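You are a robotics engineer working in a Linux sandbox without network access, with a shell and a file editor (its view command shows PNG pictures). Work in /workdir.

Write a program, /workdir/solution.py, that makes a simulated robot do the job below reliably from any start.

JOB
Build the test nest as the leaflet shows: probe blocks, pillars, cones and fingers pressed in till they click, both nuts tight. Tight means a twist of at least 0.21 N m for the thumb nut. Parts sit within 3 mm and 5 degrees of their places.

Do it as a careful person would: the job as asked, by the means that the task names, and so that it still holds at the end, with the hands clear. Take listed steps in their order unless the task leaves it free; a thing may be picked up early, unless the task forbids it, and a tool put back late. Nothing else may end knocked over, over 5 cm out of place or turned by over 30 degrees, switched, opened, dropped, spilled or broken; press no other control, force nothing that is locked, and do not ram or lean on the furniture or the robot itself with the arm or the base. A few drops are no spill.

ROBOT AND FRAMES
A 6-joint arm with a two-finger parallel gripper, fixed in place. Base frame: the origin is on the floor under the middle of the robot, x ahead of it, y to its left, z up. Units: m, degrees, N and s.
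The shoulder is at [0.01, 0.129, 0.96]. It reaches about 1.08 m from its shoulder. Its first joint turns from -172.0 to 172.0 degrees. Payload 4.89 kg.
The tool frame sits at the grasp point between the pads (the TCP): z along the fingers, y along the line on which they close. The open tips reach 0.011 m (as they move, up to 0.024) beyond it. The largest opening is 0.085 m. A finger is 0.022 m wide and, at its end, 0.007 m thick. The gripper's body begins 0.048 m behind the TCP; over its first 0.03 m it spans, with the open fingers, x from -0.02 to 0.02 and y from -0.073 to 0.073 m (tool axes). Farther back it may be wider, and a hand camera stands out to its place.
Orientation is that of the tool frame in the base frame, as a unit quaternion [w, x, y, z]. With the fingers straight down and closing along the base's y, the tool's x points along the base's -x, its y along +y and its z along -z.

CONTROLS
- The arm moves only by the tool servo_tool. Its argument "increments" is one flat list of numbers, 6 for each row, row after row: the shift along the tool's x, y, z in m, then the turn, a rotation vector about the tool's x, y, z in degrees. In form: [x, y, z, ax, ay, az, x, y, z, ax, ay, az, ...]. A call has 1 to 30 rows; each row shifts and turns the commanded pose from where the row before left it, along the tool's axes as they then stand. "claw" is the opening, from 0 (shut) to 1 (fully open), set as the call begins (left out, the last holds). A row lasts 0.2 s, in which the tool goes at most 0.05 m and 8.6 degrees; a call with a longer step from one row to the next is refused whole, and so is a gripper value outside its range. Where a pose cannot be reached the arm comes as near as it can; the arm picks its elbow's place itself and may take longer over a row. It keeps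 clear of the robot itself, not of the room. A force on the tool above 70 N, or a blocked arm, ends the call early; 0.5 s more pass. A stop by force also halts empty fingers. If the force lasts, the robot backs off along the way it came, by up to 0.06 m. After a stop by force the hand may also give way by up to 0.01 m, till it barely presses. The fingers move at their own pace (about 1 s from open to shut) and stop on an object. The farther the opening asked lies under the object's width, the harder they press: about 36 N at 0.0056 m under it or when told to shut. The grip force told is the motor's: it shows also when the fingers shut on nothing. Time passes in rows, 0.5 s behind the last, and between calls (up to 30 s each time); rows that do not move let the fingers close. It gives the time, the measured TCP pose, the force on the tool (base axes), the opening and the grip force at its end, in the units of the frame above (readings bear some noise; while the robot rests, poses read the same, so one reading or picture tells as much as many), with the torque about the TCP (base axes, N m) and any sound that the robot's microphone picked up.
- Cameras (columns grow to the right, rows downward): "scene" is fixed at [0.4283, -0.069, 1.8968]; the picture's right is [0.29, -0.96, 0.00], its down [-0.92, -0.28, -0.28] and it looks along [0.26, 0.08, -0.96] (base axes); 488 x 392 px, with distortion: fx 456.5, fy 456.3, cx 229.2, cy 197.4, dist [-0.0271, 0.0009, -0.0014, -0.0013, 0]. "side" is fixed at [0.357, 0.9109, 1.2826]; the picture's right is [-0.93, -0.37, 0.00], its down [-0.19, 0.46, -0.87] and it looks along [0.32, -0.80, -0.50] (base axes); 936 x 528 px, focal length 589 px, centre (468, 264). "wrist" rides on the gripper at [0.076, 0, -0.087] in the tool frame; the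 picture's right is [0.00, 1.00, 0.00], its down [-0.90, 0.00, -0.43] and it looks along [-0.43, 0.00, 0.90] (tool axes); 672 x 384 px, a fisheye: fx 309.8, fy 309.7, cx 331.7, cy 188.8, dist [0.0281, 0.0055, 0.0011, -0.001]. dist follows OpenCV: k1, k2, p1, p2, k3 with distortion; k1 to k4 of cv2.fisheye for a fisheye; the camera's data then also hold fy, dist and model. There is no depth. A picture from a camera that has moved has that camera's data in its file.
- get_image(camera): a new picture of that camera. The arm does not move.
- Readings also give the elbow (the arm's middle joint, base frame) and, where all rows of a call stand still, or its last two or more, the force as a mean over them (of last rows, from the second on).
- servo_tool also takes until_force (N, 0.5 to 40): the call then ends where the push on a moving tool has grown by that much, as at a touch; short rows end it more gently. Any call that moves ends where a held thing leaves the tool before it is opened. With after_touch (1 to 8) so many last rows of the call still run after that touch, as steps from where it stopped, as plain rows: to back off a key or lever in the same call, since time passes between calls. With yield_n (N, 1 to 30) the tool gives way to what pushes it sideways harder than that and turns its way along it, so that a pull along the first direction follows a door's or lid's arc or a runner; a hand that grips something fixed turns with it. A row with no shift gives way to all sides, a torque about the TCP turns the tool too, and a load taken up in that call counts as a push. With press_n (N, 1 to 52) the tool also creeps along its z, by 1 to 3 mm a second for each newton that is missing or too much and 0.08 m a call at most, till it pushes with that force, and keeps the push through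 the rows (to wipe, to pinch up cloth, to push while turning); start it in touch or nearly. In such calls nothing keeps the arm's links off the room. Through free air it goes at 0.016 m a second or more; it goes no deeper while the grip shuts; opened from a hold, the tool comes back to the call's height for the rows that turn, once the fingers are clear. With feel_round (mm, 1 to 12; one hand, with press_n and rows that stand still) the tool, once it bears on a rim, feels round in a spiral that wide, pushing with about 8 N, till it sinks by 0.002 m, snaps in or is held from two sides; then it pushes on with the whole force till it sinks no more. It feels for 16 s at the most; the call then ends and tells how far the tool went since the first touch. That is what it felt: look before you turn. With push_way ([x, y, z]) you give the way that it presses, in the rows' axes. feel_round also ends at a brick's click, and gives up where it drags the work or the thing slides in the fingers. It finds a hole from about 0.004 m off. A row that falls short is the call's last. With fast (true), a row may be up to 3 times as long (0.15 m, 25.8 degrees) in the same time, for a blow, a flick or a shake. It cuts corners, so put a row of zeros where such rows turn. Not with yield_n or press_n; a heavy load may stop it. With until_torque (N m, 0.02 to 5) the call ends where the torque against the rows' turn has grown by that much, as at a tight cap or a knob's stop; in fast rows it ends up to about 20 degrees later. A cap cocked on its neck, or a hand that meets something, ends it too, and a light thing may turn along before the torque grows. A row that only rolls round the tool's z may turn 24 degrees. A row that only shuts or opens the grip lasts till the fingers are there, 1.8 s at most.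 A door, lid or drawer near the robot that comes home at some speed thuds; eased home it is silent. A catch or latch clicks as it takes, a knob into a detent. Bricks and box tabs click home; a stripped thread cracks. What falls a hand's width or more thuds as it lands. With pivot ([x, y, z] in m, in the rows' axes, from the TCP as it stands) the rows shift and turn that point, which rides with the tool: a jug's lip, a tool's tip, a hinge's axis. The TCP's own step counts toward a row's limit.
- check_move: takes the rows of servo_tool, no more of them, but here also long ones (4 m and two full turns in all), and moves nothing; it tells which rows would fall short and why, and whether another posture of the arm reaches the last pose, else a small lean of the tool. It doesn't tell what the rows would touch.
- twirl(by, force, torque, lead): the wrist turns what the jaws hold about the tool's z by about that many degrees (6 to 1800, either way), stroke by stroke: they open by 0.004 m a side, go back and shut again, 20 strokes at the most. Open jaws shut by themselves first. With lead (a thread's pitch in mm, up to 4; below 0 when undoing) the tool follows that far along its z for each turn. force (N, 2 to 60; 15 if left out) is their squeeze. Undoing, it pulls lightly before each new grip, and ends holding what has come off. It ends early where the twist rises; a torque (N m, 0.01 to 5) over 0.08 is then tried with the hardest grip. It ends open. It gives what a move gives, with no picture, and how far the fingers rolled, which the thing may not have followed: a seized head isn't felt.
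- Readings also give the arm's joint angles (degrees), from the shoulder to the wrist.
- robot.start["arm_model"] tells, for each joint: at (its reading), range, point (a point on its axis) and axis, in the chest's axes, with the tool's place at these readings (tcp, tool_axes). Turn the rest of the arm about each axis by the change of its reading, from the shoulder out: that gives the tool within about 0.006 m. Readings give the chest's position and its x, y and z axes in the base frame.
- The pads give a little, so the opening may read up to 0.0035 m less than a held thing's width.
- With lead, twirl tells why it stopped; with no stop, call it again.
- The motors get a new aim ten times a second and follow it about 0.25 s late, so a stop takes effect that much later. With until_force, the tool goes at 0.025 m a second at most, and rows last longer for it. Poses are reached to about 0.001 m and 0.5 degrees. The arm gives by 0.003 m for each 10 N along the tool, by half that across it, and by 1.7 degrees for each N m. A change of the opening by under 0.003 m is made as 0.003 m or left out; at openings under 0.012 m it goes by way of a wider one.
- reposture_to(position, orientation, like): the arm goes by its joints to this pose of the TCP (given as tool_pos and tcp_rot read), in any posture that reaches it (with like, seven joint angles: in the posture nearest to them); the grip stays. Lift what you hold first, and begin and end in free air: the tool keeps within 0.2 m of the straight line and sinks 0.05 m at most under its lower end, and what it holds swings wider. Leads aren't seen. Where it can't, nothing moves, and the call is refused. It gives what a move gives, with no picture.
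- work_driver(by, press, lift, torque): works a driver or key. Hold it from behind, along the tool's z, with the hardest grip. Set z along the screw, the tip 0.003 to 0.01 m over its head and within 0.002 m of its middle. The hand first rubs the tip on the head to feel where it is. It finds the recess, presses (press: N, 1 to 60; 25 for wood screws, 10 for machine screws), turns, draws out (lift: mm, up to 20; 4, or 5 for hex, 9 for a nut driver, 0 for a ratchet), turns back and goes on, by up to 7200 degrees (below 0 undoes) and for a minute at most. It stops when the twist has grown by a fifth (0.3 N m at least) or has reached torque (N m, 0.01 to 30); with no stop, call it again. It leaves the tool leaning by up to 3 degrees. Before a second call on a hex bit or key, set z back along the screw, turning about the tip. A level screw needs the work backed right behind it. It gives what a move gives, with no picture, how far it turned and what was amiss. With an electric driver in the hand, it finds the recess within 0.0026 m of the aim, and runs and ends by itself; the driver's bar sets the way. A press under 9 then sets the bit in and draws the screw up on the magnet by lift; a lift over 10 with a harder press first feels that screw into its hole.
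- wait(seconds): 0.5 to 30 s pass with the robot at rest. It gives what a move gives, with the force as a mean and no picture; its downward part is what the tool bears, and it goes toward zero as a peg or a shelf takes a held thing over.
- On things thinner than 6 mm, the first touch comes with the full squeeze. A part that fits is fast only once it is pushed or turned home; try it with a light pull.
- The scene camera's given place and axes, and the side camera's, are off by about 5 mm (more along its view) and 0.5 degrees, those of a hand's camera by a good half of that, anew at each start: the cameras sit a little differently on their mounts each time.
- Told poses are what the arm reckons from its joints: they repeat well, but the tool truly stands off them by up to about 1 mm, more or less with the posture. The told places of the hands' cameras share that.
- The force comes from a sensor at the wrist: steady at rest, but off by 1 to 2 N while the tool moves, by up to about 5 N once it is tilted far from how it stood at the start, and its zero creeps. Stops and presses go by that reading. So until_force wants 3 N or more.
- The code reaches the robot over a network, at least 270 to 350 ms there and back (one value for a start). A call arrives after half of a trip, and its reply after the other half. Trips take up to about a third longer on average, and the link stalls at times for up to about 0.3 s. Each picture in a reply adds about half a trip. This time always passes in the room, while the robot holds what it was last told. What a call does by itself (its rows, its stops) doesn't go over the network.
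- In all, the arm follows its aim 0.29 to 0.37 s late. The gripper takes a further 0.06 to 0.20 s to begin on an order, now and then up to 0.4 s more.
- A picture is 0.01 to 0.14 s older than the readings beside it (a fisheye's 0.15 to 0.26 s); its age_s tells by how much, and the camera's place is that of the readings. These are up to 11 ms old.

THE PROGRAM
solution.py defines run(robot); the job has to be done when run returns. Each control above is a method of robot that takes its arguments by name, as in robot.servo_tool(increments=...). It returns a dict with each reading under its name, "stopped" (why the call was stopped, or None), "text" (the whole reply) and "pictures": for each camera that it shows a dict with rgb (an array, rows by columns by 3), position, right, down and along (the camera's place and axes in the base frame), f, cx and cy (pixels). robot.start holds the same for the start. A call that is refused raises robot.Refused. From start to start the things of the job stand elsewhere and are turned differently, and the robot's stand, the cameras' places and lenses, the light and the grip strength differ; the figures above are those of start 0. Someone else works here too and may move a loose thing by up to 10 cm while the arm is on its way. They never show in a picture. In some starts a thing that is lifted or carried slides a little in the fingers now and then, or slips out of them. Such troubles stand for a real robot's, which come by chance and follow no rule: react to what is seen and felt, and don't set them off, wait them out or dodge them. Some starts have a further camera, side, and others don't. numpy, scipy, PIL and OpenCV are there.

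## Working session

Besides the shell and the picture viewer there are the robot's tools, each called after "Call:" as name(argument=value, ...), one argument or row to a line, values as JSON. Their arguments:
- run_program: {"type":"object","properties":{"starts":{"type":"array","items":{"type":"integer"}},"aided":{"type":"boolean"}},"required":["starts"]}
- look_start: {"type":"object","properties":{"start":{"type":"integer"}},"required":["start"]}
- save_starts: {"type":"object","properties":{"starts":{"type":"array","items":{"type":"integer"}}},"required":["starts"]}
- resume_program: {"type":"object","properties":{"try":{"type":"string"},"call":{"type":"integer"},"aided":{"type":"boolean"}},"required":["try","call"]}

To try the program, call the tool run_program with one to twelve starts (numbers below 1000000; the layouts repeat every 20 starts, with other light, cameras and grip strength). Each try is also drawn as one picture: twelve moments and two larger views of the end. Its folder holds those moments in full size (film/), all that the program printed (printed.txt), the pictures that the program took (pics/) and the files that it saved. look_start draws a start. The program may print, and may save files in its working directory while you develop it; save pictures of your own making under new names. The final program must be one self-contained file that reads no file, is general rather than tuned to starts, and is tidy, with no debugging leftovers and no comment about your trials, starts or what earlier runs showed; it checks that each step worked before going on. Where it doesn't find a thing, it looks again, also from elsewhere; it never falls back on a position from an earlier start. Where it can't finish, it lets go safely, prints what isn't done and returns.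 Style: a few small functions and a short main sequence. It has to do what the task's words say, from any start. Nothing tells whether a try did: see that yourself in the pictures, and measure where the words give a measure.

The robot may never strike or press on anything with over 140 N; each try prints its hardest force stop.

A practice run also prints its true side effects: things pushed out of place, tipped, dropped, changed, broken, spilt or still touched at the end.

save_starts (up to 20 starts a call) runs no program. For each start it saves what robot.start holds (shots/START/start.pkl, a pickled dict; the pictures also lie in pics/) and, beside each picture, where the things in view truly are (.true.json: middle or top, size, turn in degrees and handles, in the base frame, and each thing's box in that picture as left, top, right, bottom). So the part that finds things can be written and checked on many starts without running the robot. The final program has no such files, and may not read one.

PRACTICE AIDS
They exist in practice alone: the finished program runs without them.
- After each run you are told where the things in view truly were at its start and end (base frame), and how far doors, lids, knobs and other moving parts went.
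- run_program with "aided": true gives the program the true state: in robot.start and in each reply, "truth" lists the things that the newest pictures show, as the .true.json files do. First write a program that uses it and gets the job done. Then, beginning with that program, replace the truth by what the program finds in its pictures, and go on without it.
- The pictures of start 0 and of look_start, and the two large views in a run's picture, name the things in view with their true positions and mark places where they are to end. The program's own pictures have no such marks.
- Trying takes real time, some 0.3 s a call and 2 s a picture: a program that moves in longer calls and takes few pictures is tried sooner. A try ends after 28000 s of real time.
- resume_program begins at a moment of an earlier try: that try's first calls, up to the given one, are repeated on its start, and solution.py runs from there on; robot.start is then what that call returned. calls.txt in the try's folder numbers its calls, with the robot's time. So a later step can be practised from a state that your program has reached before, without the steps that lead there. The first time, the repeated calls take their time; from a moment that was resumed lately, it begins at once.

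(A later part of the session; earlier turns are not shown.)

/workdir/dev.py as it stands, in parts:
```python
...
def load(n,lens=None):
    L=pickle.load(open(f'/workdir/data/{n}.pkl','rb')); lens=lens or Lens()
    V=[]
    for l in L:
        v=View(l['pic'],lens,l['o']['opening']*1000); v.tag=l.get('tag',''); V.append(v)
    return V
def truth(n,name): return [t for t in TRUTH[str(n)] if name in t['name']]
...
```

```bash
cd /workdir; cat src/i_handle.py; cat dev.py; cat t29.py; cat an.py; cat mv.py
```

```text
# ------------------------------------------------------------------ handling a part

RACK = {RED: [shift(-75, 30) @ turn(Z, 90)], BLUE: [shift(-5, 30)], YELLOW: [shift(70, 30)],
        PILLAR: [shift(*p) for p in PILLAR_RACK], CONE: [shift(*p) for p in CONE_RACK],
        FINGER: [shift(*p, 52) for p in FINGER_RACK]}
FREE_SPOTS = [shift(x, y) for y in (-70, -5) for x in (50, 0, -50)]
ROD_TOP = 98


@dataclass
class Move:
    thing: Thing
    grasp: Grasp
    host: Thing        # what it is put on
    goal: np.ndarray   # its pose there, in the host's frame
    rise: float        # how far over that pose it hangs free
    finish: callable


def turnings(kind):
    return [turn(Z, yaw) for yaw in (range(0, 360, 15) if is_round(kind) else (0,) if kind.hold else (0, 180))]


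def entry(kind, seat):
    """How far over its seat a part begins to engage."""
    if kind in (CARRIER, SLEEVE, BAR, NUT):
        return ROD_TOP - seat[2, 3]
    return CONE.top if kind is BOARD else kind.peg_length


def plan(cell, thing, host, goals, goal_up, margin, steepest, rise, finish, rough=False):
    kind = thing.kind
    candidates = list(plate_grasps(kind) if kind.hold else grasps(thing, goal_up, margin, steepest, rough))
    for grasp in candidates if cell.missed(thing) else ():
        grasp.worth -= 0.2 * (norm(grasp.pads(thing.pose)[:, None] - cell.misses, axis=2) < 4).sum()
    choice = choose_grasp(thing, [host.pose @ goal for goal in goals], cell.ground(thing), candidates, rise)
    return choice and Move(thing, choice[0], host, inv(host.pose) @ choice[1], rise, finish)


def vacant(cell, thing, spots, room):
    """Those places on the holder that have nothing near them."""
    holder, ground = cell.one(HOLDER), cell.ground(thing)
    return [spot for spot in spots if ground.at(placed(holder.pose @ spot, disc(room, 0)), 15).max() < (holder.pose @ spot)[2, 3] + 3
            and norm(placed(holder.pose @ spot, (0, 0, 0))[:2] - thing.middle[:2]) > 5]


def plan_fitting(cell, thing, host, seat):
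    """The move that takes an upright part to its seat."""
    kind = thing.kind
    if thing.pose[2, 2] < 0.8:
        return None
    steepest = angle(thing.pose[:3, 2], Z) + (0.5 if kind is NUT else 21)
    finish = press_in if kind.pegs else screw_on if kind is NUT else lower_on
    return plan(cell, thing, host, [seat @ R for R in turnings(kind)], Z, 2.5, steepest, entry(kind, seat) + 14, finish)


def plan_standing(cell, thing):
    """The move that stands a part up on the holder."""
    kind = thing.kind
    spots = vacant(cell, thing, RACK.get(kind, FREE_SPOTS), 10)
    goals = [spot @ R for spot in spots for R in turnings(kind)]
    return plan(cell, thing, cell.one(HOLDER), goals, Z, 1 - 0.63 * kind.peg_length, 76, kind.peg_length + 14, set_down)


def lying_sides(thing):
    """Those of a thing's directions that may point up when it is laid down. A bar is let go past its tipping point."""
    up = thing.pose[2, :3]
    if thing.kind is BAR:
        return [placed(turn(X, roll), up) for roll in (40, -40)]
    if is_round(thing.kind):
        return [unit(up * (1, 1, 0))] if abs(up[2]) < 0.9 else [X, Y, -X, -Y]
    return [Y * np.sign(up[1])] if abs(up[1]) > 0.5 else [Y, -Y]


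def plan_laying(cell, thing, rough=False):
    """The move that lays a part on the holder, if possible well turned for standing it up."""
    kind, holder = thing.kind, cell.one(HOLDER)
    spots = [shift(0, -40)] if kind.large else vacant(cell, thing, FREE_SPOTS, 15)[:2]
    for yaws in [(0, 180)] if kind.large else [(0, 30, -30, 60, -60), (90, -90, 180)]:
        moves = []
        for side in lying_sides(thing):
            level = unit(np.cross(side, Z))
            lying = np.array([level, np.cross(side, level), side])
            rest = pose(lying, -lying @ kind.middle + Z * np.ptp(kind.solids[0] @ side) / 2)
            goals = [spot @ turn(Z, yaw) @ rest for spot in spots for yaw in yaws]
            moves.append(plan(cell, thing, holder, goals, side, 0.5, 55, 25, set_down, rough))
        if any(moves):
            return max(filter(None, moves), key=lambda move: move.grasp.worth)
    return None


def plan_next(cell, thing, host, seat):
    """The next move for a part: to its seat if it stands ready, else onto the holder."""
    move = plan_fitting(cell, thing, cell.one(host), seat)
    if move or thing.kind.hold:
        return move
    standing = None if thing.kind.large else plan_standing(cell, thing)
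    enough = 0 if thing.kind is CONE else 0.35
    if standing and (is_upright(thing) or standing.grasp.worth > enough or covers(cell.one(HOLDER), thing.middle, -20)):
        return standing
    laying = plan_laying(cell, thing)
    if standing and not (laying and laying.grasp.worth > standing.grasp.worth + 0.2):
        return standing
    return laying or plan_laying(cell, thing, rough=True)


# ------------------------------------------------------------------ carrying moves out

def pick(cell, move):
    """Take a thing as planned and lift it clear."""
    arm, thing, grasp = cell.arm, move.thing, move.grasp
    T = thing.pose @ grasp.hold
    arm.grip(grasp.opening)
    cell.go(backed_off(T, 32), cell.ground())
    if arm.feel_to(T):
        arm.move(backed_off(arm.pose, 1))
    short = arm.pose[2, 3] - T[2, 3]
    reached = short < (3.5 if is_round(thing.kind) or thing.kind.hold else 7)
    if reached:
        arm.grip(0)
    if not reached or not (5 if grasp.rough else grasp.width - 4.5) < arm.opening < grasp.width + 2:
        trouble = f'shut to {arm.opening:.1f} mm on' if reached else f'stopped {short:.0f} mm short of'
        cell.misses += list(grasp.pads(thing.pose))
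        arm.grip(grasp.opening)
        arm.move(backed_off(arm.pose, 45))
        raise Setback(f'the fingers {trouble} the {thing.kind.name}')
    in_hand = inv(arm.pose) @ thing.pose
    in_hand[1, 3] = inv(grasp.hold)[1, 3]
    cell.things.remove(thing)
    cell.held = replace(thing, pose=in_hand)
    arm.move(raised(arm.pose, max(45, thing.kind.peg_length + 10)))


def aim(cell, move):
    """Hang the held thing over its goal and see whether it has slid. Gives the tool's pose for that goal."""
    arm, held, goal = cell.arm, cell.held, move.host.pose @ move.goal
    cell.go(raised(goal @ inv(held.pose), move.rise), cell.ground())
    if arm.is_empty:
        raise Setback(f'the {held.kind.name} has slipped out')
    view, T = cell.picture(), arm.pose @ held.pose
    seen = fit(held.marks, T, [view], (1.5, 0.3, 3, 0, 1, 0), 8, frame=arm.pose @ shift(z=tip(arm.opening) - 5))
    if norm(seen[:3, 3] - T[:3, 3]) > 3.5:
        held.pose = inv(arm.pose) @ seen
    return goal @ inv(held.pose)


def let_go(cell, move, seated):
    """Open the fingers, note that the held thing is at its goal, and draw the hand up."""
    arm, thing = cell.arm, replace(cell.held, pose=move.host.pose @ move.goal, seated=seated, score=1)
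    if arm.is_empty:
        raise Setback(f'the {thing.kind.name} has slipped out')
    arm.grip(move.grasp.opening)
    cell.things.append(thing)
    cell.held = None
    clear = backed_off(arm.pose, max(move.rise, 45))
    if not arm.follow(steps(arm.pose, clear, 40)):
        arm.follow(steps(arm.pose, clear, 10))
    return thing


def set_down(cell, move):
    arm, depth = cell.arm, move.thing.kind.peg_length * (move.goal[2, 2] > 0.9)
    T = aim(cell, move)
    arm.move(raised(T, depth + 4))
    arm.feel_to(raised(T, move.grasp.short - 1), 4)
    if depth and arm.pose[2, 3] - T[2, 3] > (depth + move.grasp.short) / 2 and not arm.is_empty:
        arm.press(10)
    let_go(cell, move, False)


def press_in(cell, move):
    arm = cell.arm
    for _ in range(3):
        T = aim(cell, move)
        arm.move(raised(T, move.rise - 11))
        clicked = arm.press(25)
        if not clicked and abs(arm.pose[2, 3] - T[2, 3]) < 2.5 and not arm.is_empty:
            clicked = arm.press(32, feel=0) or arm.feel_to(raised(arm.pose, 6), 6)
        if clicked:
            arm.is_empty = False
            let_go(cell, move, True)
            return
        arm.move(raised(arm.pose, move.rise))
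    raise Setback(f'the {move.thing.kind.name} did not click')


def lower_on(cell, move):
    arm = cell.arm
    T = aim(cell, move)
    arm.move(raised(T, move.rise - 10))
    for _ in range(4):
        arm.feel_to(raised(T, move.grasp.short - 1), 5)
        if arm.pose[2, 3] - T[2, 3] < move.grasp.short + 2.5 or arm.is_empty:
            return check_seat(cell, let_go(cell, move, True))
        arm.press(10)
        T[:2, 3] = arm.pose[:2, 3]
    arm.move(raised(T, move.rise))
    raise Setback(f'the {move.thing.kind.name} did not go down')


def check_seat(cell, thing):
    """Look whether a plate lies where it was let go. If it does not, it counts as loose again."""
    if not thing.kind.large:
        return
    known = cell.things
    found = cell.inspect(thing)
    off = between(thing.pose, found.pose) if found else np.zeros(6)
    if norm(off[:3]) > 3.5 or norm(off[3:]) > 4:
        found.seated = False
        raise Setback(f'the {thing.kind.name} does not sit right')
    cell.things = known


def screw_on(cell, move):
    arm = cell.arm
    T = aim(cell, move)
    arm.move(raised(T, move.rise - 10))
    arm.feel_to(raised(T, 3), 4)
    if arm.pose[2, 3] - T[2, 3] > 9 and not arm.is_empty:
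        arm.press(8)
    if arm.is_empty or not 2 < arm.pose[2, 3] - T[2, 3] < 10.5:
        arm.move(raised(T, move.rise))
        raise Setback('the thumb nut did not go onto its rod')
    for _ in range(7):
        if arm.twirl(1800):
            if arm.pose[2, 3] - T[2, 3] < 4.5:
                let_go(cell, move, True)
                return
            arm.twirl(-360)
    let_go(cell, move, False)
    raise Unfinished('the thumb nut does not get tight')


def put_back(cell, move):
    """Return the held thing to where it was taken from, or else lower it until it touches and let it go."""
    arm, holder = cell.arm, cell.one(HOLDER)
    with suppress(Setback):
        set_down(cell, replace(move, host=holder, goal=inv(holder.pose) @ move.thing.pose,
                               rise=24 + move.thing.kind.peg_length, grasp=replace(move.grasp, short=0)))
    if cell.held and not arm.is_empty:
        arm.feel_to(raised(arm.pose, TABLE - arm.pose[2, 3]))
        arm.grip(move.grasp.opening)
        arm.follow(steps(arm.pose, backed_off(arm.pose, 60), 20))


def find_fallen(cell):
    """Look for the thing that has left the hand, first under it and then everywhere."""
    thing, cell.held = replace(cell.held, pose=cell.arm.pose @ cell.held.pose), None
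    thing.pose = raised(thing.pose, cell.ground().at(thing.middle) + 8 - thing.middle[2])
    if not cell.inspect(thing):
        cell.survey()


def carry_out(cell, move):
    try:
        pick(cell, move)
        move.finish(cell, move)
    except Setback:
        if cell.held and not cell.arm.is_empty:
            put_back(cell, move)
        if cell.held:
            find_fallen(cell)
        raise
import pickle,json,glob,sys,time
exec(''.join(open(f).read() for f in sorted(glob.glob('/workdir/src/[a-y]_*.py'))))
np.set_printoptions(precision=2,suppress=True,linewidth=220)
TRUTH=json.load(open('/workdir/data/truth.json'))
def load(n,lens=None):
    L=pickle.load(open(f'/workdir/data/{n}.pkl','rb')); lens=lens or Lens()
    V=[]
    for l in L:
        v=View(l['pic'],lens,l['o']['opening']*1000); v.tag=l.get('tag',''); V.append(v)
    return V
def truth(n,name): return [t for t in TRUTH[str(n)] if name in t['name']]
def draw(view,items,centre=None,half=60,size=360,text=''):
    if centre is None: im=view.rgb.copy(); s=1; o=np.zeros(2)
    else:
        c=view.pixels(np.array(centre)).round().astype(int); o=c-half; s=size/(2*half)
        c=np.clip(c,-50,720)
        im=np.pad(view.rgb,((500,500),(500,500),(0,0)))[c[1]-half+500:c[1]+half+500,c[0]-half+500:c[0]+half+500]
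        im=cv2.resize(im,(size,size),interpolation=cv2.INTER_CUBIC)
    for marks,T in items:
        for sh,(P,uv,n) in outline(marks,T,view).items():
            e=edge_strength(view,sh,uv,n)
            for p,k in zip((uv-o+.5)*s-.5,e): cv2.circle(im,tuple((p*16).astype(int)),16,(0,255,0) if k>.5 else (255,0,255),-1,cv2.LINE_AA,4)
    cv2.putText(im,text,(4,16),0,.5,(255,255,0),2);cv2.putText(im,text,(4,16),0,.5,(0,0,0),1)
    return im
def sheet(ims,cols,out='/workdir/v/a.jpg'):
    ims=list(ims)
    while len(ims)%cols: ims.append(ims[0]*0)
    cv2.imwrite(out,np.vstack([np.hstack(ims[i:i+cols]) for i in range(0,len(ims),cols)])[:,:,::-1],[1,90])
MOUNTS=pickle.load(open('/workdir/data/mounts.pkl','rb'))
def loadc(n): return load(n,Lens(MOUNTS[n]))
def closeups(V,name): return [(v,1000*np.array(eval(v.tag[v.tag.index('['):]))) for v in V if name in v.tag and '[' in v.tag]
def patch(view,T,w,h,res):
    u=(np.arange(int(w/res))+.5)*res-w/2; v=h/2-(np.arange(int(h/res))+.5)*res
    P=placed(T,np.stack(np.broadcast_arrays(u[None],v[:,None],0),-1))
    return cv2.remap(view.rgb,np.float32(view.pixels(P)),None,cv2.INTER_CUBIC)
def grid(im,res,step=5):
    im=np.ascontiguousarray(im); h,w=im.shape[:2]
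    for i in range(-60,61):
        for j in range(-60,61):
            x,y=int(w/2+i*step/res),int(h/2-j*step/res)
            if 0<=x<w and 0<=y<h: cv2.circle(im,(x,y),2 if i==0 or j==0 else 1,(255,0,255),-1)
    return im
KINDS={k.name:k for k in (HOLDER,BASE,CARRIER,BOARD,LEAFLET,BAR,RED,BLUE,YELLOW,NUT,PILLAR,SLEEVE,FINGER,CONE)}
def loadk(n): return [Thing(KINDS[a],KINDS[a].stances[i].marks,T,s) for a,i,T,s in pickle.load(open(f'/workdir/data/k{n}.pkl','rb'))]
def loads(n):
    V=loadc(n); S=[v for v in V if v.tag=='survey']
    t=np.median([np.percentile(v.rgb[40:230,100:570],70,axis=(0,1)) for v in S],0); V[0].lens.tint=t/t.mean()
    return V,S
def topview(S,things,g=None,step=1.1):
    im,P=mosaic(S,g or Ground([t for t in things if t.kind.large and t.kind is not LEAFLET]),8,step); im=np.ascontiguousarray(np.clip(im[::-1,::-1]*190,0,255).astype(np.uint8))
    for t in things:
        for s in t.kind.solids:
            c=placed(t.pose,s); uv=np.c_[P[0,-1,1]-c[:,1],P[-1,0,0]-c[:,0]]/step
            cv2.polylines(im,[cv2.convexHull(np.int32(uv*16))],True,(255,0,255),1,cv2.LINE_AA,4)
        cv2.putText(im,'%s%.0f'%(t.kind.name[:2],t.score*100),tuple(np.int32(uv.max(0))),0,.45,(200,0,0),1,cv2.LINE_AA)
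    return im
def des(L): return [Thing(KINDS[a],KINDS[a].stances[i].marks,T,s,se) for a,i,T,s,se in L]
def runview(run,i,lens=None):
    d=pickle.load(open(glob.glob(f'/workdir/runs/{run}*/p{i}.pkl')[0],'rb')); v=View.__new__(View)
    v.rgb,v.told,v.focal,v.middle,v.bend,v.shades=d['rgb'],d['told'],d['focal'],d['middle'],d['bend'],{}
    v.free=np.unpackbits(d['free']).reshape(v.rgb.shape[:2]); v.lens=lens or Lens(d['state']['mount'],d['state']['tint'])
    v.things=des(d['state']['things']); v.tool=d['tool']; v.opening=d['opening']; v.held=d['held'] and des(d['held'])[0]
    return v
def result(run,i): return des(pickle.load(open(glob.glob(f'/workdir/runs/{run}*/r{i}.pkl')[0],'rb')))
def runscan(run,first=1,lens=None):
    lens=lens or Lens(); S=[runview(run,i,lens) for i in range(first,first+18)]
    t=np.median([np.percentile(v.rgb[40:230,100:570],70,axis=(0,1)) for v in S],0); lens.tint=t/t.mean(); return S
def D(t): return 'None' if t is None else '%s %s tilt%.0f sc%.2f' % (t.kind.name, np.round(t.middle,1), angle(t.pose[:3, 2], Z), t.score)
"""t29.py RUN:pic ... : redo the inspection that ended with that picture"""
exec(open('dev.py').read())
import re
ims=[]; half=40
for a in sys.argv[1:]:
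    if a[0]=='h': half=int(a[1:]); continue
    run,i=a.split(':'); i=int(i); V=[runview(run,i-1)]; V.append(runview(run,i,V[0].lens)); K=V[1].things
    l=re.search(rf'inspect p{i} ([a-z ]+) \[(.*?)\]',open(glob.glob(f'runs/{run}*/out.txt')[0]).read()); c=np.array(l.group(2).split(),float); kind=KINDS[l.group(1)]
    t=min([t for t in K if t.kind is kind]+[Thing(kind,kind.stances[0].marks,shift(*c+.5)@kind.stances[0].rest@shift(*-kind.middle))],key=lambda t:norm(t.middle-c))
    tops=Ground([k for k in K if k.kind.large and k.kind is not LEAFLET and k is not t]); f=identify(t,V,tops,9); print(a,D(t),'->',D(f))
    ims+=[draw(v,[(f.marks,f.pose)]*k,c,half,300,a[-8:]) for k,v in ((0,V[0]),(1,V[0]),(1,V[1]))]
sheet(ims,6)
"""an.py RUNPREFIX [N]: anomalies only"""
import sys,re,glob
N=int(sys.argv[2]) if len(sys.argv)>2 else 14
for f in sorted(glob.glob(f'/workdir/runs/{sys.argv[1]}*/out.txt')):
    out=[];st='S';pic=0;moves=0
    def add(tag,s):
        key=re.sub(r'[-\d.]+| ','',s)
        for o in out:
            if o[0]==st and o[1]==key: o[3]+=1; return
        out.append([st,key,tag+' '+re.sub(r' +',' ',s),1])
    for l in open(f):
        l=l.rstrip()
        if l.startswith('STEP'): st=l.split()[1]; continue
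        m=re.search(r' p(\d+) ',l)
        if m and not l.startswith('   '): pic=m.group(1)
        c=re.match(r'   [.-] (c\d+)',l); tag=f'{st}/p{pic}'
        if l.startswith('  move'): moves+=1
        if l.startswith('END'): end=l[4:]+f' moves{moves}'
        elif l.startswith('  survey') and st!='S': add(tag,'SURVEY')
        elif l.startswith('  inspect'):
            if l.endswith('None'): add(tag,'lost '+re.sub(r'\.\d','',l[l.index(' ',11):l.index(']')+1]))
            else:
                a,b=[list(map(float,x.split())) for x in re.findall(r'\[(.*?)\]',l)]
                d=sum((x-y)**2 for x,y in zip(a,b))**.5
                if d>15 or float(l[-4:])<.55: add(tag,'moved%.0f '%d+re.sub(r'\.\d(?=[ \]])','',l[l.index('->')+3:]))
        elif l.startswith('  aim'):
            a=list(map(float,re.search(r'\[(.*?)\]',l).group(1).split()))
            if sum(x*x for x in a[:3])>3.5**2: add(tag,'slid %s '%a[:3]+l[l.index('sc'):l.index(' T ')])
        elif c:
            if "'press_n': 25" in l and 'heard' not in l: add(tag,'noclick')
            for k in re.findall(r'leant on something, up to \d+ N|blocked \(.*?\)|out of reach|left the tool|heard: (?!snap)[^|]*|force on the tool (?!changed)[^|;]*|gave up[^|;]*|slid[^|;]*|drag[^|;]*',l)[:1]: add(tag,c.group(1)+' '+k.strip())
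        elif not l.startswith(' ') and 'left the tool' not in l and 'is built' not in l: add(tag,'>> '+l.replace('Trying again: ','').split('Not fitted')[0][:90])
    print('==',f.split('/')[-2][-7:],end,'|','; '.join(o[2]+(f' x{o[3]}' if o[3]>1 else '') for o in out[:N]),'...'*(len(out)>N))
"""mv.py RUNPREFIX KIND|slip: one line for each move"""
import sys,re,glob,numpy as np
for f in sorted(glob.glob(f'/workdir/runs/{sys.argv[1]}*/out.txt')):
    txt=open(f).read(); parts=txt.split('\n  move ')[1:]; out=[]
    for p in parts:
        head=p.split('\n')[0]; body=p.split('\n  inspect')[0]; nxt=re.search(r'\n  inspect p(\d+) .*? -> (.*)',p)
        g=re.search(r"t(\d+) n3 \{'claw': 0.0\} p\[(.*?)\].* o([\d.]+)",body)
        if 'shut to 0.0' in p or 'short of' in p: continue
        slip=re.search(r"t(\d+) n(\d+) (.*?) p\[(.*?)\].*stopped in row (\d+): the held",body)
        if sys.argv[2]=='slip' and not slip or sys.argv[2]!='slip' and not head.startswith(sys.argv[2]): continue
        h=re.match(r'(\w+).* (\w+) goal.*up(\S+) (\w*) ?w(\d+) worth(\S+) short(\S+).*tilt(\d+).*slant(\d+)',head).groups()
        kind={'set_down':'S' if h[2]=='1.0' else 'L'}.get(h[1],'P')
        s=f'{kind}' if kind!='S' and not slip else f'{h[0][:4]} {kind} w{h[4]} q{h[5]} s{h[6]}'
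        if slip: s+=f' SLIP +{int(slip.group(1))-int(g.group(1))}s row{slip.group(5)}/{slip.group(2)} at[{" ".join("%.0f"%float(x) for x in slip.group(4).split())}]'
        if (slip or kind=='S') and nxt:
            s+=' p'+nxt.group(1)+'>'+re.sub(r'\.\d*(?=[ \]])| yaw.*|^[a-z ]+','',nxt.group(2)) if slip or 'tilt0' not in nxt.group(2) else ' ok'
        if kind=='S':
            F=[float(x.split(',')[2]) for x in re.findall(r'F\[(.*?)\]',body)]; s+=' press'*("'press_n': 10" in body)+(' F%.0f'%max(F))*(max(F)>7)
        out.append(re.sub(' +',' ',s))
    print(f.split('/')[-2][-2:],' | '.join(out))
```

```bash
cd /workdir; export OMP_NUM_THREADS=1 OPENBLAS_NUM_THREADS=1; python an.py 015 22; python mv.py 015 slip
```

```text
== start20 step 12 t3231 real5202 cpu330 end moves57 | 3/p58 c230 left the tool; 3/p60 moved26 pillar [593 341 761] tilt90 yaw-121 sc0.87; 4/p78 slid [0.6, 5.5, -2.4] sc0.06>0.75; 4/p82 lost base [767 59 750]; 5/p90 c385 left the tool; 5/p92 moved21 pillar [714 485 746] tilt90 yaw-12 sc0.81; 7/p110 slid [2.2, 0.1, -4.5] sc0.24>0.43; 8/p117 c519 left the tool x2; 8/p119 moved58 cone [709 309 760] tilt90 yaw-109 sc0.95 x2; 8/p124 >> the fingers shut to 0.0 mm on the cone. x2; 10/p144 >> the fingers shut to 0.0 mm on the cone.; 10/p146 lost cone [911 426 746] x4; 10/p154 moved90 cone [604 427 764] tilt0 yaw-1 sc0.90; 11/p175 SURVEY; 11/p183 moved223 cone [808 308 827] tilt90 yaw-12 sc0.45 x4; 11/p183 >> the fingers shut to 0.0 mm on the cone. x2; 11/p185 lost cone [784 -78 759] x3; 11/p199 c826 left the tool; 12/p206 >> the fingers stopped 5 mm short of the board. x14; 12/p228 SURVEY x12; 12/p480 >> Stopped: the board could not be fitted.  
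== start23 step 19 t2031 real4277 cpu128 end moves41 | 0/p29 slid [0.0, -2.9, 2.3] sc0.72>0.78; 1/p37 >> the fingers shut to 0.0 mm on the yellow block.; 1/p39 moved90 yellow block [907 325 751] tilt90 yaw4 sc0.71; 1/p46 noclick; 5/p84 lost base [744 82 750]; 12/p134 slid [0.5, 2.4, -3.5] sc0.42>0.46; 12/p136 lost board [744 82 794] 
== start24 step -1 t231 real555 cpu30 end moves0 | S/p0 >> Looking again: the base was not found. x3; S/p0 >> Stopped: the base, the holder and the leaflet were not all found.  
== start27 step 11 t3225 real5037 cpu463 end moves50 | S/p0 >> Looking again: the base was not found.; 1/p58 >> the fingers shut to 32.0 mm on the yellow block.; 8/p113 moved176 cone [597 135. 754] tilt90 yaw156 sc0.45; 8/p113 >> the fingers stopped 6 mm short of the cone.; 8/p123 c502 heard: thud; 8/p123 c503 left the tool; 10/p137 moved190 cone [519 308 761] tilt90 yaw35 sc0.93 x20; 10/p140 lost cone [503. 325 765. ] x8; 10/p166 SURVEY x2; 10/p170 >> the fingers shut to 0.0 mm on the cone. x6; 10/p176 >> the fingers stopped 11 mm short of the cone. x4; 11/p245 moved10 cone [ 771 -375 763] tilt90 yaw3 sc0.49 x16; 11/p245 >> the fingers shut to 0.0 mm on the cone. x6; 11/p253 lost cone [ 587 -660 753] x20; 11/p279 SURVEY x4; 11/p297 >> no free way leads there. x5; 11/p331 >> the fingers stopped 11 mm short of the cone. x3; 11/p401 >> Stopped: the cone could not be fitted.  
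== start30 step 2 t1959 real3400 cpu425 end moves23 | 0/p31 moved18 red block [585 466 765] tilt90 yaw-89 sc0.89 x2; 0/p34 c100 left the tool; 2/p60 c224 left the tool; 2/p60 c225 heard: thud; 2/p62 lost blue block [469 382 763. ] x29; 2/p80 SURVEY x8; 2/p84 >> the fingers shut to 0.0 mm on the blue block. x13; 2/p152 moved173 blue block [ 581 -129 750] tilt180 yaw-61 sc0.45 x13; 2/p316 >> Stopped: the blue block could not be fitted.  
== start31 step 6 t1524 real2579 cpu205 end moves26 | 2/p47 slid [0.0, 0.2, -4.2] sc0.05>0.62; 6/p73 >> the fingers stopped 5 mm short of the pillar. x10; 6/p77 >> the fingers stopped 8 mm short of the cone.; 6/p99 SURVEY x4; 6/p101 moved78 pillar [625 698 747] tilt90 yaw171 sc0.54 x10; 6/p105 lost base [805 -71 750] x2; 6/p109 lost pillar [ 567 -520 746]; 6/p167 >> no free way leads there. x3; 6/p209 >> Stopped: the pillar could not be fitted.  
== start33 step 11 t2791 real4363 cpu422 end moves51 | 4/p69 lost base [697 -86 750]; 9/p112 c499 left the tool x2; 9/p116 c516 heard: thud, thud; 9/p118 lost cone [549. 271 763. ]; 9/p136 SURVEY; 10/p148 >> the fingers shut to 0.0 mm on the cone. x2; 10/p150 lost cone [782 341 745] x4; 10/p154 moved210 cone [ 744 -226. 761. ] tilt90 yaw-157 sc0.44 x7; 10/p158 >> the fingers stopped 10 mm short of the cone. x3; 10/p192 SURVEY; 11/p200 moved203 cone [718 721 746. ] tilt90 yaw-73 sc0.44 x24; 11/p200 >> the fingers stopped 10 mm short of the cone. x6; 11/p202 lost cone [718 721 746. ] x15; 11/p224 SURVEY x3; 11/p232 >> the fingers shut to 0.0 mm on the cone. x8; 11/p338 >> Stopped: the cone could not be fitted.  
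== start38 step 10 t2727 real5619 cpu281 end moves42 | 8/p87 lost cone [456 385 765. ] x2; 8/p92 >> the fingers stopped 13 mm short of the cone. x2; 8/p108 moved28 cone [439 403. 761. ] tilt90 yaw-108 sc0.87; 9/p121 lost cone [437 128 743] x3; 9/p125 moved197 cone [437 31 745] tilt90 yaw-74 sc0.48; 9/p147 SURVEY; 10/p155 lost cone [438 122 742] x14; 10/p161 moved146 cone [552 179 799] tilt90 yaw179 sc0.47 x8; 10/p161 >> the fingers shut to 0.0 mm on the cone. x3; 10/p185 SURVEY x2; 10/p187 c719 left the tool; 10/p190 >> the fingers stopped 5 mm short of the cone.; 10/p194 lost carrier plate [617 77 790. ] x2; 10/p198 c756 heard: pop; 10/p205 noclick x21; 10/p208 >> the cone did not click. x7; 10/p288 >> Stopped: the cone could not be fitted.  
== start39 step 19 t2556 real5218 cpu221 end moves46 | S/p0 >> Looking again: the leaflet was not found.; 0/p49 moved19 red block [578 266 765] tilt90 yaw-93 sc0.89; 1/p58 >> the fingers shut to 31.9 mm on the yellow block. x2; 1/p64 lost yellow block [749 219 757]; 1/p82 SURVEY x2; 8/p181 slid [-1.4, 0.4, -4.0] sc0.02>0.18; 10/p189 moved70 cone [437 -88 760] tilt91 yaw87 sc0.50 x3; 10/p189 >> the fingers shut to 0.0 mm on the cone.; 10/p191 lost cone [ 434 -119 745] x2; 10/p195 >> the fingers stopped 17 mm short of the cone.; 11/p210 moved93 cone [433 58 745] tilt90 yaw-104 sc0.77; 12/p217 slid [0.4, 2.2, -3.3] sc0.45>0.47; 12/p219 lost board [637 -91 794] 
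== start42 step 17 t3744 real8013 cpu373 end moves57 | 8/p96 lost cone [606 285 765. ]; 8/p101 moved26 cone [598 260 761] tilt90 yaw-135 sc0.88 x2; 8/p102 slid [-0.2, 4.8, 0.3] sc0.08>0.37; 9/p117 moved64 cone [648 328 766] tilt87 yaw129 sc0.89 x9; 9/p117 c535 left the tool; 9/p121 lost cone [494 287 758] x4; 9/p123 >> the fingers stopped 17 mm short of the cone. x4; 9/p157 >> the fingers shut to 0.0 mm on the cone.; 9/p183 SURVEY; 10/p194 moved121 cone [476 -22 761] tilt89 yaw-177 sc0.59 x13; 10/p194 >> the fingers shut to 0.0 mm on the cone. x4; 10/p206 >> the fingers stopped 7 mm short of the cone. x2; 10/p222 lost cone [787 645 752. ] x2; 10/p246 SURVEY; 11/p251 moved118 cone [941 759 746. ] tilt90 yaw-79 sc0.57 x9; 11/p255 lost cone [ 688 -661 754] x2; 11/p277 SURVEY x2; 11/p283 >> the fingers stopped 6 mm short of the cone.; 12/p324 lost board [781. -33 794]; 17/p344 >> Stopped: the thumb nut does not get tight.  
== start45 step 19 t2189 real4666 cpu155 end moves42 | 5/p67 c275 left the tool; 5/p69 lost pillar [653 100 769. ]; 5/p87 SURVEY; 5/p94 moved0 base [717 26 750] tilt0 yaw-86 sc0.43; 12/p149 lost board [717 26 794]; 14/p154 c660 left the tool; 14/p156 moved125 sleeve [ 930 -333 749] tilt90 yaw-88 sc0.66; 15/p170 moved1 press bar [718 27 839] tilt0 yaw-86 sc0.54 
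== start57 step 7 t1320 real2445 cpu154 end moves24 | 1/p37 >> the fingers shut to 0.0 mm on the yellow block.; 1/p39 moved59 yellow block [917 -40. 751] tilt90 yaw143 sc0.79; 4/p74 lost base [779 6 750]; 7/p101 c456 left the tool; 7/p103 moved22 carrier plate [778 5 788] tilt0 yaw-91 sc0.65; 7/p103 >> the carrier plate has slipped out.; 7/p123 SURVEY x3; 7/p159 >> Stopped: no carrier plate can be taken.  
20 pill L w34 q0.20 s0.0 SLIP +4s row7/10 at[618 357 809] p60>[593 341 761] tilt90 | pill L w34 q0.64 s0.0 SLIP +1s row2/2 at[731 488 809] p92>[714 485 746] tilt90 | cone P w12 q0.54 s0.0 SLIP +4s row5/13 at[685 257 856] p119>[709 309 760] tilt90 | cone S w12 q0.07 s3.3 SLIP +1s row2/2 at[601 387 833] p201>[604 386 765 ] tilt0 F9
23 
24 
27 cone S w12 q0.07 s3.3 SLIP +14s row3/13 at[511 286 801] p125>[542 447 745] tilt90 F22
30 red P w32 q1.00 s0.0 SLIP +4s row6/16 at[643 309 896] p36>[617 365 764] tilt90 | blue L w46 q0.86 s0.0 SLIP +6s row18/23 at[484 389 824] p62>None
31 
33 cone S w12 q0.07 s3.3 SLIP +5s row10/22 at[580 260 800] p114>[563 240 761] tilt90 | cone S w12 q0.06 s3.3 SLIP +6s row15/21 at[557 289 822] p118>None
38 cone L w27 q0.67 s0.0 SLIP +11s row4/4 at[584 26 887] p190>[440 43 746 ] tilt90
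39 
42 cone S w12 q0.37 s2.7 SLIP +4s row6/23 at[634 321 807] p119>[494 287 758] tilt90
45 pill P w14 q1.00 s0.0 SLIP +4s row7/7 at[653 100 813] p69>None | slee P w20 q0.99 s0.0 SLIP +4s row5/12 at[861 -230 902] p156>[ 930 -333 749] tilt90
57 carr P w37 q1.00 s4.5 SLIP +51s row1/1 at[713 10 818] p103>[778 5 788] tilt0
```

```bash
cd /workdir; export OMP_NUM_THREADS=1 OPENBLAS_NUM_THREADS=1; cat lg.py | head -30; python lg.py 015_start42 8 8 | cut -c1-220 | head -60
```

```text
"""lg.py RUN [from_step [to_step]] [-q (no calls) | -v (all calls)]"""
import sys,re,glob
a=[x for x in sys.argv[1:] if x[0]!='-']; q='-q' in sys.argv; v='-v' in sys.argv
lo=int(a[1]) if len(a)>1 else -1; hi=int(a[2]) if len(a)>2 else 99
for f in sorted(glob.glob(f'/workdir/runs/{a[0]}*/out.txt')):
    print('==',f.split('/')[-2]); st=-1; seen=''
    for l in open(f):
        l=l.rstrip()
        if l.startswith('STEP'): st=int(l.split()[1])
        if not lo<=st<=hi and not l.startswith('END'): continue
        if l.startswith(('  File','    ~','    ^','Traceback')): continue
        m=re.search(r'hardest press of base, trunk or arm so far: \d+ N( \| stops so far: \d+)?|stops so far: \d+',l)
        if m:
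            l=l.replace(m.group(0),'' if m.group(0)==seen else 'HIT stopped '+m.group(0)[-28:]); seen=m.group(0)
        l=re.sub(r'(stopped in row \d+: [^|]*?) *(\|.*)? \1',r'\1 \2',l).replace('the tool went since the first touch','went')
        if re.match(r'   [.-] c\d',l):
            if not v and "'until_force': 5" in l and ' n11 ' in l and 'stopped' not in l: continue
            if q: continue
            if not v and not re.search(r"until|press|stopped|heard|'claw': 0.0|by",l): continue
            if not v and "'claw': 0.0" in l and ' o0.0' in l and 'stopped' not in l: continue
        l=re.sub(r'mean force: \[.*?\]','',l); l=re.sub(r'; the commanded pose (is now the measured one|now lies on the row.*?got)','',l)
        l=l.replace('the force on the tool changed by as much as was asked','TOUCH').replace('stopped in row','r').replace('np.float64','').replace("'",'').replace('it sank and bears again, or is held from two sides','SANK')
        if not v: l=re.sub(r' M\[.*?\]','',l)
        print(re.sub(r' +',' ',l)[:260])
== 015_start42
STEP 8 cone c391 t930 real1868 cpu86
 inspect p90 cone [623.8 380.1 745.6] tilt90 yaw-2 sc0.86 -> cone [623.1 380.6 746. ] tilt90 yaw-2 sc0.82
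 truth guide cone [-0.8 -0.7 -0. ] tilt 90 size [0.012, 0.012, 0.026]
 move cone set_down goal [ 8.7 -65. 6. ] up0.0 w27 worth0.63 short0.0 spread5 pick tilt0 cam-0.0 slant0 at [620. 387.7 763.8]
 - c400 t949 n3 {claw: 0.0} p[620.4 386.9 764.1] F[0.5, -0.3, 2.3] o25.9 
 aim p91 held [-0.7 1.3 -0.1 -0. 0. -0. ] sc0.23>0.88 T [633.1 254.3 779.1]
 truth guide cone [-0.4 0.5 -0.5] tilt 92 size [0.012, 0.012, 0.026]
 - c405 t959 n2 {until_force: 4} p[632.7 254.6 779.9] F[-0.8, 0.0, 0.9] o25.9 r 2: TOUCH 
 inspect p93 cone [636.9 260.3 761. ] tilt90 yaw120 sc1.00 -> cone [632. 257. 761.] tilt90 yaw120 sc0.93
 truth guide cone [-1.7 -0.4 1. ] tilt 90 size [0.012, 0.012, 0.026]
 move cone set_down goal [ -25. -100. 0.] up1.0 w12 worth0.07 short3.3 spread5 pick tilt20 cam-0.3 slant70 at [629.1 262. 781.6]
 - c415 t980 n11 {until_force: 5} p[629.1 261.8 782.3] F[-0.9, 0.7, 1.5] o18.7 r 11: TOUCH 
 - c417 t984 n3 {claw: 0.0} p[628.7 261.7 783.5] F[-1.1, 0.8, 0.8] o11.5 
 aim p94 held [-0. -0. -0.1 -0. 0. -0. ] sc0.16>0.16 T [608.1 307.8 770.7]
 truth guide cone [-0.2 0.3 0.5] tilt 2 size [0.012, 0.012, 0.026]
 - c422 t995 n3 {until_force: 4} p[608.4 308.4 777.5] F[-2.2, 2.3, 4.8] o11.5 r 3: TOUCH 
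 - c423 t1008 n2 {press_n: 10, feel_round: 4} p[604.6 302.4 774.3] F[-1.1, -0.8, 3.3] o11.5 r 2: SANK | went: [-0.0037, -0.0057, -0.003] | r 2: SANK
 inspect p96 cone [606.8 285.3 765. ] tilt0 yaw0 sc1.00 -> None
 inspect p98 cone [631. 102.5 745.5] tilt90 yaw-158 sc0.84 -> cone [630.4 102.4 745.6] tilt90 yaw-158 sc0.84
 truth guide cone [-1.3 -1.3 0.4] tilt 90 size [0.012, 0.012, 0.026]
 move cone set_down goal [ -25. -100. 0.] up1.0 w12 worth0.07 short3.3 spread5 pick tilt20 cam-0.3 slant70 at [625.1 100.3 766.3]
 - c439 t1041 n3 {claw: 0.0} p[624.7 100.7 766.5] F[0.0, 1.1, 3.2] o12.0 
 aim p99 held [ 0. 1.3 -0. -0. -0. 0. ] sc0.07>0.10 T [606.6 306.1 770.9]
 truth guide cone [-0.1 -0.1 0.7] tilt 0 size [0.012, 0.012, 0.026]
 - c444 t1051 n3 {until_force: 4} p[606. 306.7 777.5] F[-0.3, 4.9, 6.1] o12.0 r 3: TOUCH 
 - c445 t1069 n2 {press_n: 10, feel_round: 4} p[603.5 301.2 774.3] F[-3.3, 5.3, 10.5] o12.0 | went: [-0.0024, -0.0058, -0.0031]
 inspect p101 cone [606.8 285.3 765. ] tilt0 yaw0 sc1.00 -> cone [598.5 260.8 761.1] tilt90 yaw-135 sc0.88
 truth guide cone [-1.5 0.3 0.9] tilt 90 size [0.012, 0.012, 0.026]
 move cone set_down goal [ -25. -100. 0.] up1.0 w12 worth0.07 short3.3 spread5 pick tilt20 cam-0.3 slant70 at [594.4 256.8 781.8]
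 - c456 t1094 n3 {claw: 0.0} p[594.7 256.5 782.6] F[0.5, 0.4, 3.6] o11.5 
 aim p102 held [-0.2 4.8 0.3 0.1 0. 0. ] sc0.08>0.37 T [606.2 302. 770.4]
 truth guide cone [-0.4 0.1 0.5] tilt 1 size [0.012, 0.012, 0.026]
 - c461 t1104 n6 {until_force: 4} p[607.2 304.3 789.1] F[-1.1, 3.7, 6.0] o12.0 r 2: TOUCH 
 - c462 t1112 n2 {press_n: 10, feel_round: 4} p[607.1 306.8 776.6] F[-1.1, 2.8, 5.0] o12.0 r 2: SANK | went: [0.0001, 0.0023, -0.0124] | r 2: SANK
 inspect p104 holder [706.9 260.3 747.5] tilt0 yaw-90 sc0.79 -> holder [706. 256.3 747.3] tilt0 yaw-89 sc0.77
 inspect p106 carrier plate [781. -33.5 790. ] tilt0 yaw-176 sc1.00 -> carrier plate [781. -33.4 788.7] tilt0 yaw-176 sc0.63
 truth carrier plate [-2. -0.6 1.3] tilt 0 size [0.22, 0.146, 0.03]
 inspect p108 cone [605.7 280. 765. ] tilt0 yaw1 sc1.00 -> cone [610.1 310.8 761.2] tilt90 yaw94 sc0.90
 truth guide cone [-1.4 -0.5 0.8] tilt 90 size [0.012, 0.012, 0.026]
 move cone set_down goal [ -25. -100. 0.] up1.0 w12 worth0.07 short3.3 spread5 pick tilt20 cam-0.3 slant70 at [609.7 316.5 781.8]
 - c483 t1155 n3 {claw: 0.0} p[609.5 317.3 782.3] F[-2.3, 0.1, 4.2] o11.5 
 aim p109 held [ 0.1 -2.2 -0. -0. -0. 0. ] sc0.08>0.11 T [610.5 300.6 771.5]
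 truth guide cone [-0.2 0.3 -0.6] tilt 1 size [0.012, 0.012, 0.026]
 - c488 t1166 n5 {until_force: 4} p[611. 301.6 784.8] F[-1.7, 2.6, 6.5] o11.5 r 4: TOUCH 
 - c489 t1183 n2 {press_n: 10, feel_round: 4} p[608.5 299.1 778.5] F[-2.4, 3.5, 12.9] o11.5 | went: [-0.0031, -0.0026, -0.0064]
 inspect p111 cone [605.7 280. 765. ] tilt0 yaw-14 sc1.00 -> cone [605.6 280.4 765.2] tilt0 yaw-0 sc0.93
 truth guide cone [-1.6 -0.4 0.1] tilt 0 size [0.012, 0.012, 0.026]
 move cone press_in goal [-40. 61.5 8. ] up1.0 w12 worth0.54 short0.0 spread5 pick tilt0 cam-0.0 slant0 at [605.6 280.4 781.5]
 - c500 t1207 n3 {claw: 0.0} p[605.9 280.2 781.2] F[-3.2, 1.0, 1.0] o12.0 
 aim p112 held [ 0. 0. 0. 0. -0. 0.] sc0.27>0.26 T [825.4 -91.9 820. ]
 truth guide cone [-157.4 210.3 -73.6] tilt 90 size [0.012, 0.012, 0.026]
 - c505 t1219 n2 {press_n: 25, feel_round: 4} p[825.6 -92. 818.9] F[-1.5, -0.1, 2.9] o12.0 r 2: SANK | went: [0.0003, -0.0001, -0.0057] | heard: snap | r 2: SANK
END step 17 t3744 real8013 cpu373 end
```

View /workdir/start0/pics/000_scene.png

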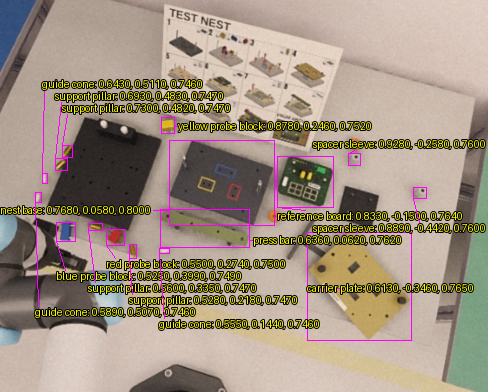

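```bash
cd /workdir; export OMP_NUM_THREADS=1 OPENBLAS_NUM_THREADS=1; ls runs/015_start42 | grep -v '^[pr][0-9]*.pkl' | head -40; cat runs/015_start42/*.txt | grep -v '^ ' | head -5; python - <<'EOF'
import json
T=json.load(open('/workdir/data/truth.json'))
for t in T['2']: print(t)
EOF
grep -h "inspect.*holder" runs/015*/out.txt | cut -c1-150
```

```text
calls.txt
endtruth.pkl
film
film.png
out.txt
pics
printed.txt
solution.py
state0.pkl
state1.pkl
state10.pkl
state11.pkl
state12.pkl
state13.pkl
state14.pkl
state15.pkl
state16.pkl
state17.pkl
state2.pkl
state3.pkl
state4.pkl
state5.pkl
state6.pkl
state7.pkl
state8.pkl
state9.pkl
1 2.4 s servo_tool
2 6.8 s servo_tool
3 7.2 s get_image
4 9.8 s servo_tool
5 10.2 s get_image
{'name': 'nest base', 'centre': [0.779, -0.034, 0.8], 'size': [0.23, 0.16, 0.119], 'yaw': -176.0, 'tilt': 0, 'foot_top_z': [0.74, 0.859]}
{'name': 'carrier plate', 'centre': [0.632, -0.325, 0.771], 'size': [0.22, 0.146, 0.03], 'yaw': 95.0, 'tilt': 0, 'foot_top_z': [0.756, 0.786]}
{'name': 'reference board', 'centre': [0.842, -0.265, 0.764], 'size': [0.125, 0.11, 0.017], 'yaw': 88.0, 'tilt': 0, 'foot_top_z': [0.756, 0.773]}
{'name': 'spacer sleeve', 'centre': [0.72, -0.485, 0.76], 'size': [0.02, 0.02, 0.04], 'yaw': 144.0, 'tilt': 0, 'foot_top_z': [0.74, 0.78]}
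{'name': 'spacer sleeve', 'centre': [0.889, -0.437, 0.76], 'size': [0.02, 0.02, 0.04], 'yaw': 92.0, 'tilt': 0, 'foot_top_z': [0.74, 0.78]}
{'name': 'press bar', 'centre': [0.56, -0.007, 0.746], 'size': [0.226, 0.03, 0.012], 'yaw': 90.0, 'tilt': 0, 'foot_top_z': [0.74, 0.752]}
{'name': 'red probe block', 'centre': [0.709, 0.391, 0.75], 'size': [0.02, 0.032, 0.041], 'yaw': -90.0, 'tilt': 90, 'foot_top_z': [0.74, 0.76]}
{'name': 'blue probe block', 'centre': [0.735, 0.104, 0.749], 'size': [0.046, 0.018, 0.041], 'yaw': -94.0, 'tilt': 90, 'foot_top_z': [0.74, 0.758]}
{'name': 'yellow probe block', 'centre': [0.649, 0.431, 0.752], 'size': [0.032, 0.024, 0.041], 'yaw': 135.0, 'tilt': 90, 'foot_top_z': [0.74, 0.764]}
{'name': 'support pillar', 'centre': [0.786, 0.401, 0.747], 'size': [0.014, 0.014, 0.034], 'yaw': -4.0, 'tilt': 90, 'foot_top_z': [0.74, 0.754]}
{'name': 'support pillar', 'centre': [0.873, 0.119, 0.747], 'size': [0.014, 0.014, 0.034], 'yaw': -56.0, 'tilt': 90, 'foot_top_z': [0.74, 0.754]}
{'name': 'support pillar', 'centre': [0.62, 0.14, 0.747], 'size': [0.014, 0.014, 0.034], 'yaw': -2.0, 'tilt': 90, 'foot_top_z': [0.74, 0.754]}
{'name': 'support pillar', 'centre': [0.863, 0.344, 0.747], 'size': [0.014, 0.014, 0.034], 'yaw': -54.0, 'tilt': 90, 'foot_top_z': [0.74, 0.754]}
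{'name': 'guide cone', 'centre': [0.619, 0.38, 0.746], 'size': [0.012, 0.012, 0.026], 'yaw': -2.0, 'tilt': 90, 'foot_top_z': [0.74, 0.752]}
{'name': 'guide cone', 'centre': [0.855, 0.255, 0.746], 'size': [0.012, 0.012, 0.026], 'yaw': -14.0, 'tilt': 90, 'foot_top_z': [0.74, 0.752]}
{'name': 'guide cone', 'centre': [0.667, 0.117, 0.746], 'size': [0.012, 0.012, 0.026], 'yaw': 83.0, 'tilt': 90, 'foot_top_z': [0.74, 0.752]}
  inspect p80 holder [704.7 361.2 747.5] tilt0 yaw-90 sc0.83 -> holder [706.7 355.5 747.1] tilt0 yaw-90 sc0.83
  inspect p126 holder [706.7 355.5 747.5] tilt0 yaw-90 sc0.83 -> holder [706.1 353.  747.5] tilt0 yaw-89 sc0.83
  inspect p193 holder [706.1 353.  747.5] tilt0 yaw-89 sc0.83 -> holder [703.7 359.3 747.5] tilt0 yaw-91 sc0.72
  inspect p254 holder [703.7 359.3 747.5] tilt0 yaw-91 sc0.83 -> holder [703.5 359.3 747.5] tilt0 yaw-91 sc0.76
  inspect p346 holder [703.7 359.3 747.5] tilt0 yaw-91 sc0.83 -> holder [703.7 359.4 747.1] tilt0 yaw-91 sc0.77
  inspect p82 holder [705.  358.5 747.5] tilt0 yaw-90 sc0.86 -> holder [700.4 354.  747.5] tilt0 yaw-89 sc0.81
  inspect p118 holder [604.3 258.7 747.5] tilt0 yaw-90 sc0.81 -> holder [604.5 252.5 747.5] tilt0 yaw-89 sc0.74
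  inspect p180 holder [604.5 252.5 747.5] tilt0 yaw-89 sc0.81 -> holder [600.2 252.1 747.1] tilt0 yaw-88 sc0.76
  inspect p200 holder [600.2 252.1 747.5] tilt0 yaw-88 sc0.81 -> holder [600.5 252.2 747.5] tilt0 yaw-88 sc0.75
  inspect p283 holder [600.2 252.1 747.5] tilt0 yaw-88 sc0.81 -> holder [598.1 253.1 747.3] tilt0 yaw-88 sc0.86
  inspect p303 holder [598.1 253.1 747.5] tilt0 yaw-88 sc0.81 -> holder [598.3 253.1 747.5] tilt0 yaw-88 sc0.97
  inspect p41 holder [554.6 409.  747.5] tilt0 yaw-90 sc0.81 -> holder [554.4 409.3 747.5] tilt0 yaw-90 sc0.78
  inspect p90 holder [554.6 409.  747.5] tilt0 yaw-90 sc0.81 -> holder [554.6 408.9 747.5] tilt0 yaw-90 sc0.78
  inspect p184 holder [554.6 409.  747.5] tilt0 yaw-90 sc0.81 -> holder [554.6 409.1 747.2] tilt0 yaw-90 sc0.88
  inspect p103 holder [755.9 209.  747.5] tilt0 yaw-90 sc0.80 -> holder [754.3 207.6 747.1] tilt0 yaw-90 sc0.82
  inspect p161 holder [754.3 207.6 747.5] tilt0 yaw-90 sc0.80 -> holder [754.  207.5 747.3] tilt0 yaw-90 sc0.74
  inspect p67 holder [654.3 209.8 747.5] tilt0 yaw-90 sc0.78 -> holder [647.1 207.9 747.2] tilt0 yaw-89 sc0.81
  inspect p141 holder [647.1 207.9 747.5] tilt0 yaw-89 sc0.78 -> holder [646.8 207.9 747.5] tilt0 yaw-89 sc0.86
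  inspect p162 holder [647.1 207.9 747.5] tilt0 yaw-89 sc0.78 -> holder [646.7 207.9 747.5] tilt0 yaw-89 sc0.94
  inspect p236 holder [647.1 207.9 747.5] tilt0 yaw-89 sc0.78 -> holder [646.7 207.7 747.4] tilt0 yaw-89 sc0.75
  inspect p286 holder [647.1 207.9 747.5] tilt0 yaw-89 sc0.78 -> holder [646.7 207.9 747.5] tilt0 yaw-89 sc0.92
  inspect p94 holder [556.6 359.9 747.5] tilt0 yaw-90 sc0.84 -> holder [552.  354.3 747.5] tilt0 yaw-89 sc0.77
  inspect p111 holder [552.  354.3 747.5] tilt0 yaw-89 sc0.84 -> holder [553.7 353.2 747.1] tilt0 yaw-87 sc0.74
  inspect p192 holder [553.7 353.2 747.5] tilt0 yaw-87 sc0.84 -> holder [553.9 353.3 747.5] tilt0 yaw-87 sc0.80
  inspect p216 holder [553.7 353.2 747.5] tilt0 yaw-87 sc0.84 -> holder [554.  351.9 747.3] tilt0 yaw-87 sc0.75
  inspect p87 holder [553.3 210.3 747.5] tilt0 yaw-90 sc0.86 -> holder [554.9 217.  747.5] tilt0 yaw-89 sc0.94
  inspect p103 holder [554.9 217.  747.5] tilt0 yaw-89 sc0.86 -> holder [554.3 217.5 747.4] tilt0 yaw-89 sc0.81
  inspect p203 holder [554.9 217.  747.5] tilt0 yaw-89 sc0.86 -> holder [553.4 217.1 747.5] tilt0 yaw-89 sc0.86
  inspect p104 holder [706.9 260.3 747.5] tilt0 yaw-90 sc0.79 -> holder [706.  256.3 747.3] tilt0 yaw-89 sc0.77
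  inspect p127 holder [706.  256.3 747.5] tilt0 yaw-89 sc0.79 -> holder [702.2 254.7 747.3] tilt0 yaw-89 sc0.80
  inspect p143 holder [702.2 254.7 747.5] tilt0 yaw-89 sc0.79 -> holder [700.4 254.3 747.2] tilt0 yaw-88 sc0.80
  inspect p208 holder [702.2 254.7 747.5] tilt0 yaw-89 sc0.79 -> holder [694.6 253.6 747.5] tilt0 yaw-87 sc0.74
  inspect p92 holder [655.9 310.8 747.5] tilt0 yaw-90 sc0.77 -> holder [656.8 310.5 747.5] tilt0 yaw-90 sc0.91
  inspect p72 holder [756.1 310.1 747.5] tilt0 yaw-90 sc0.82 -> holder [753.7 305.7 747.3] tilt0 yaw-89 sc0.86
```

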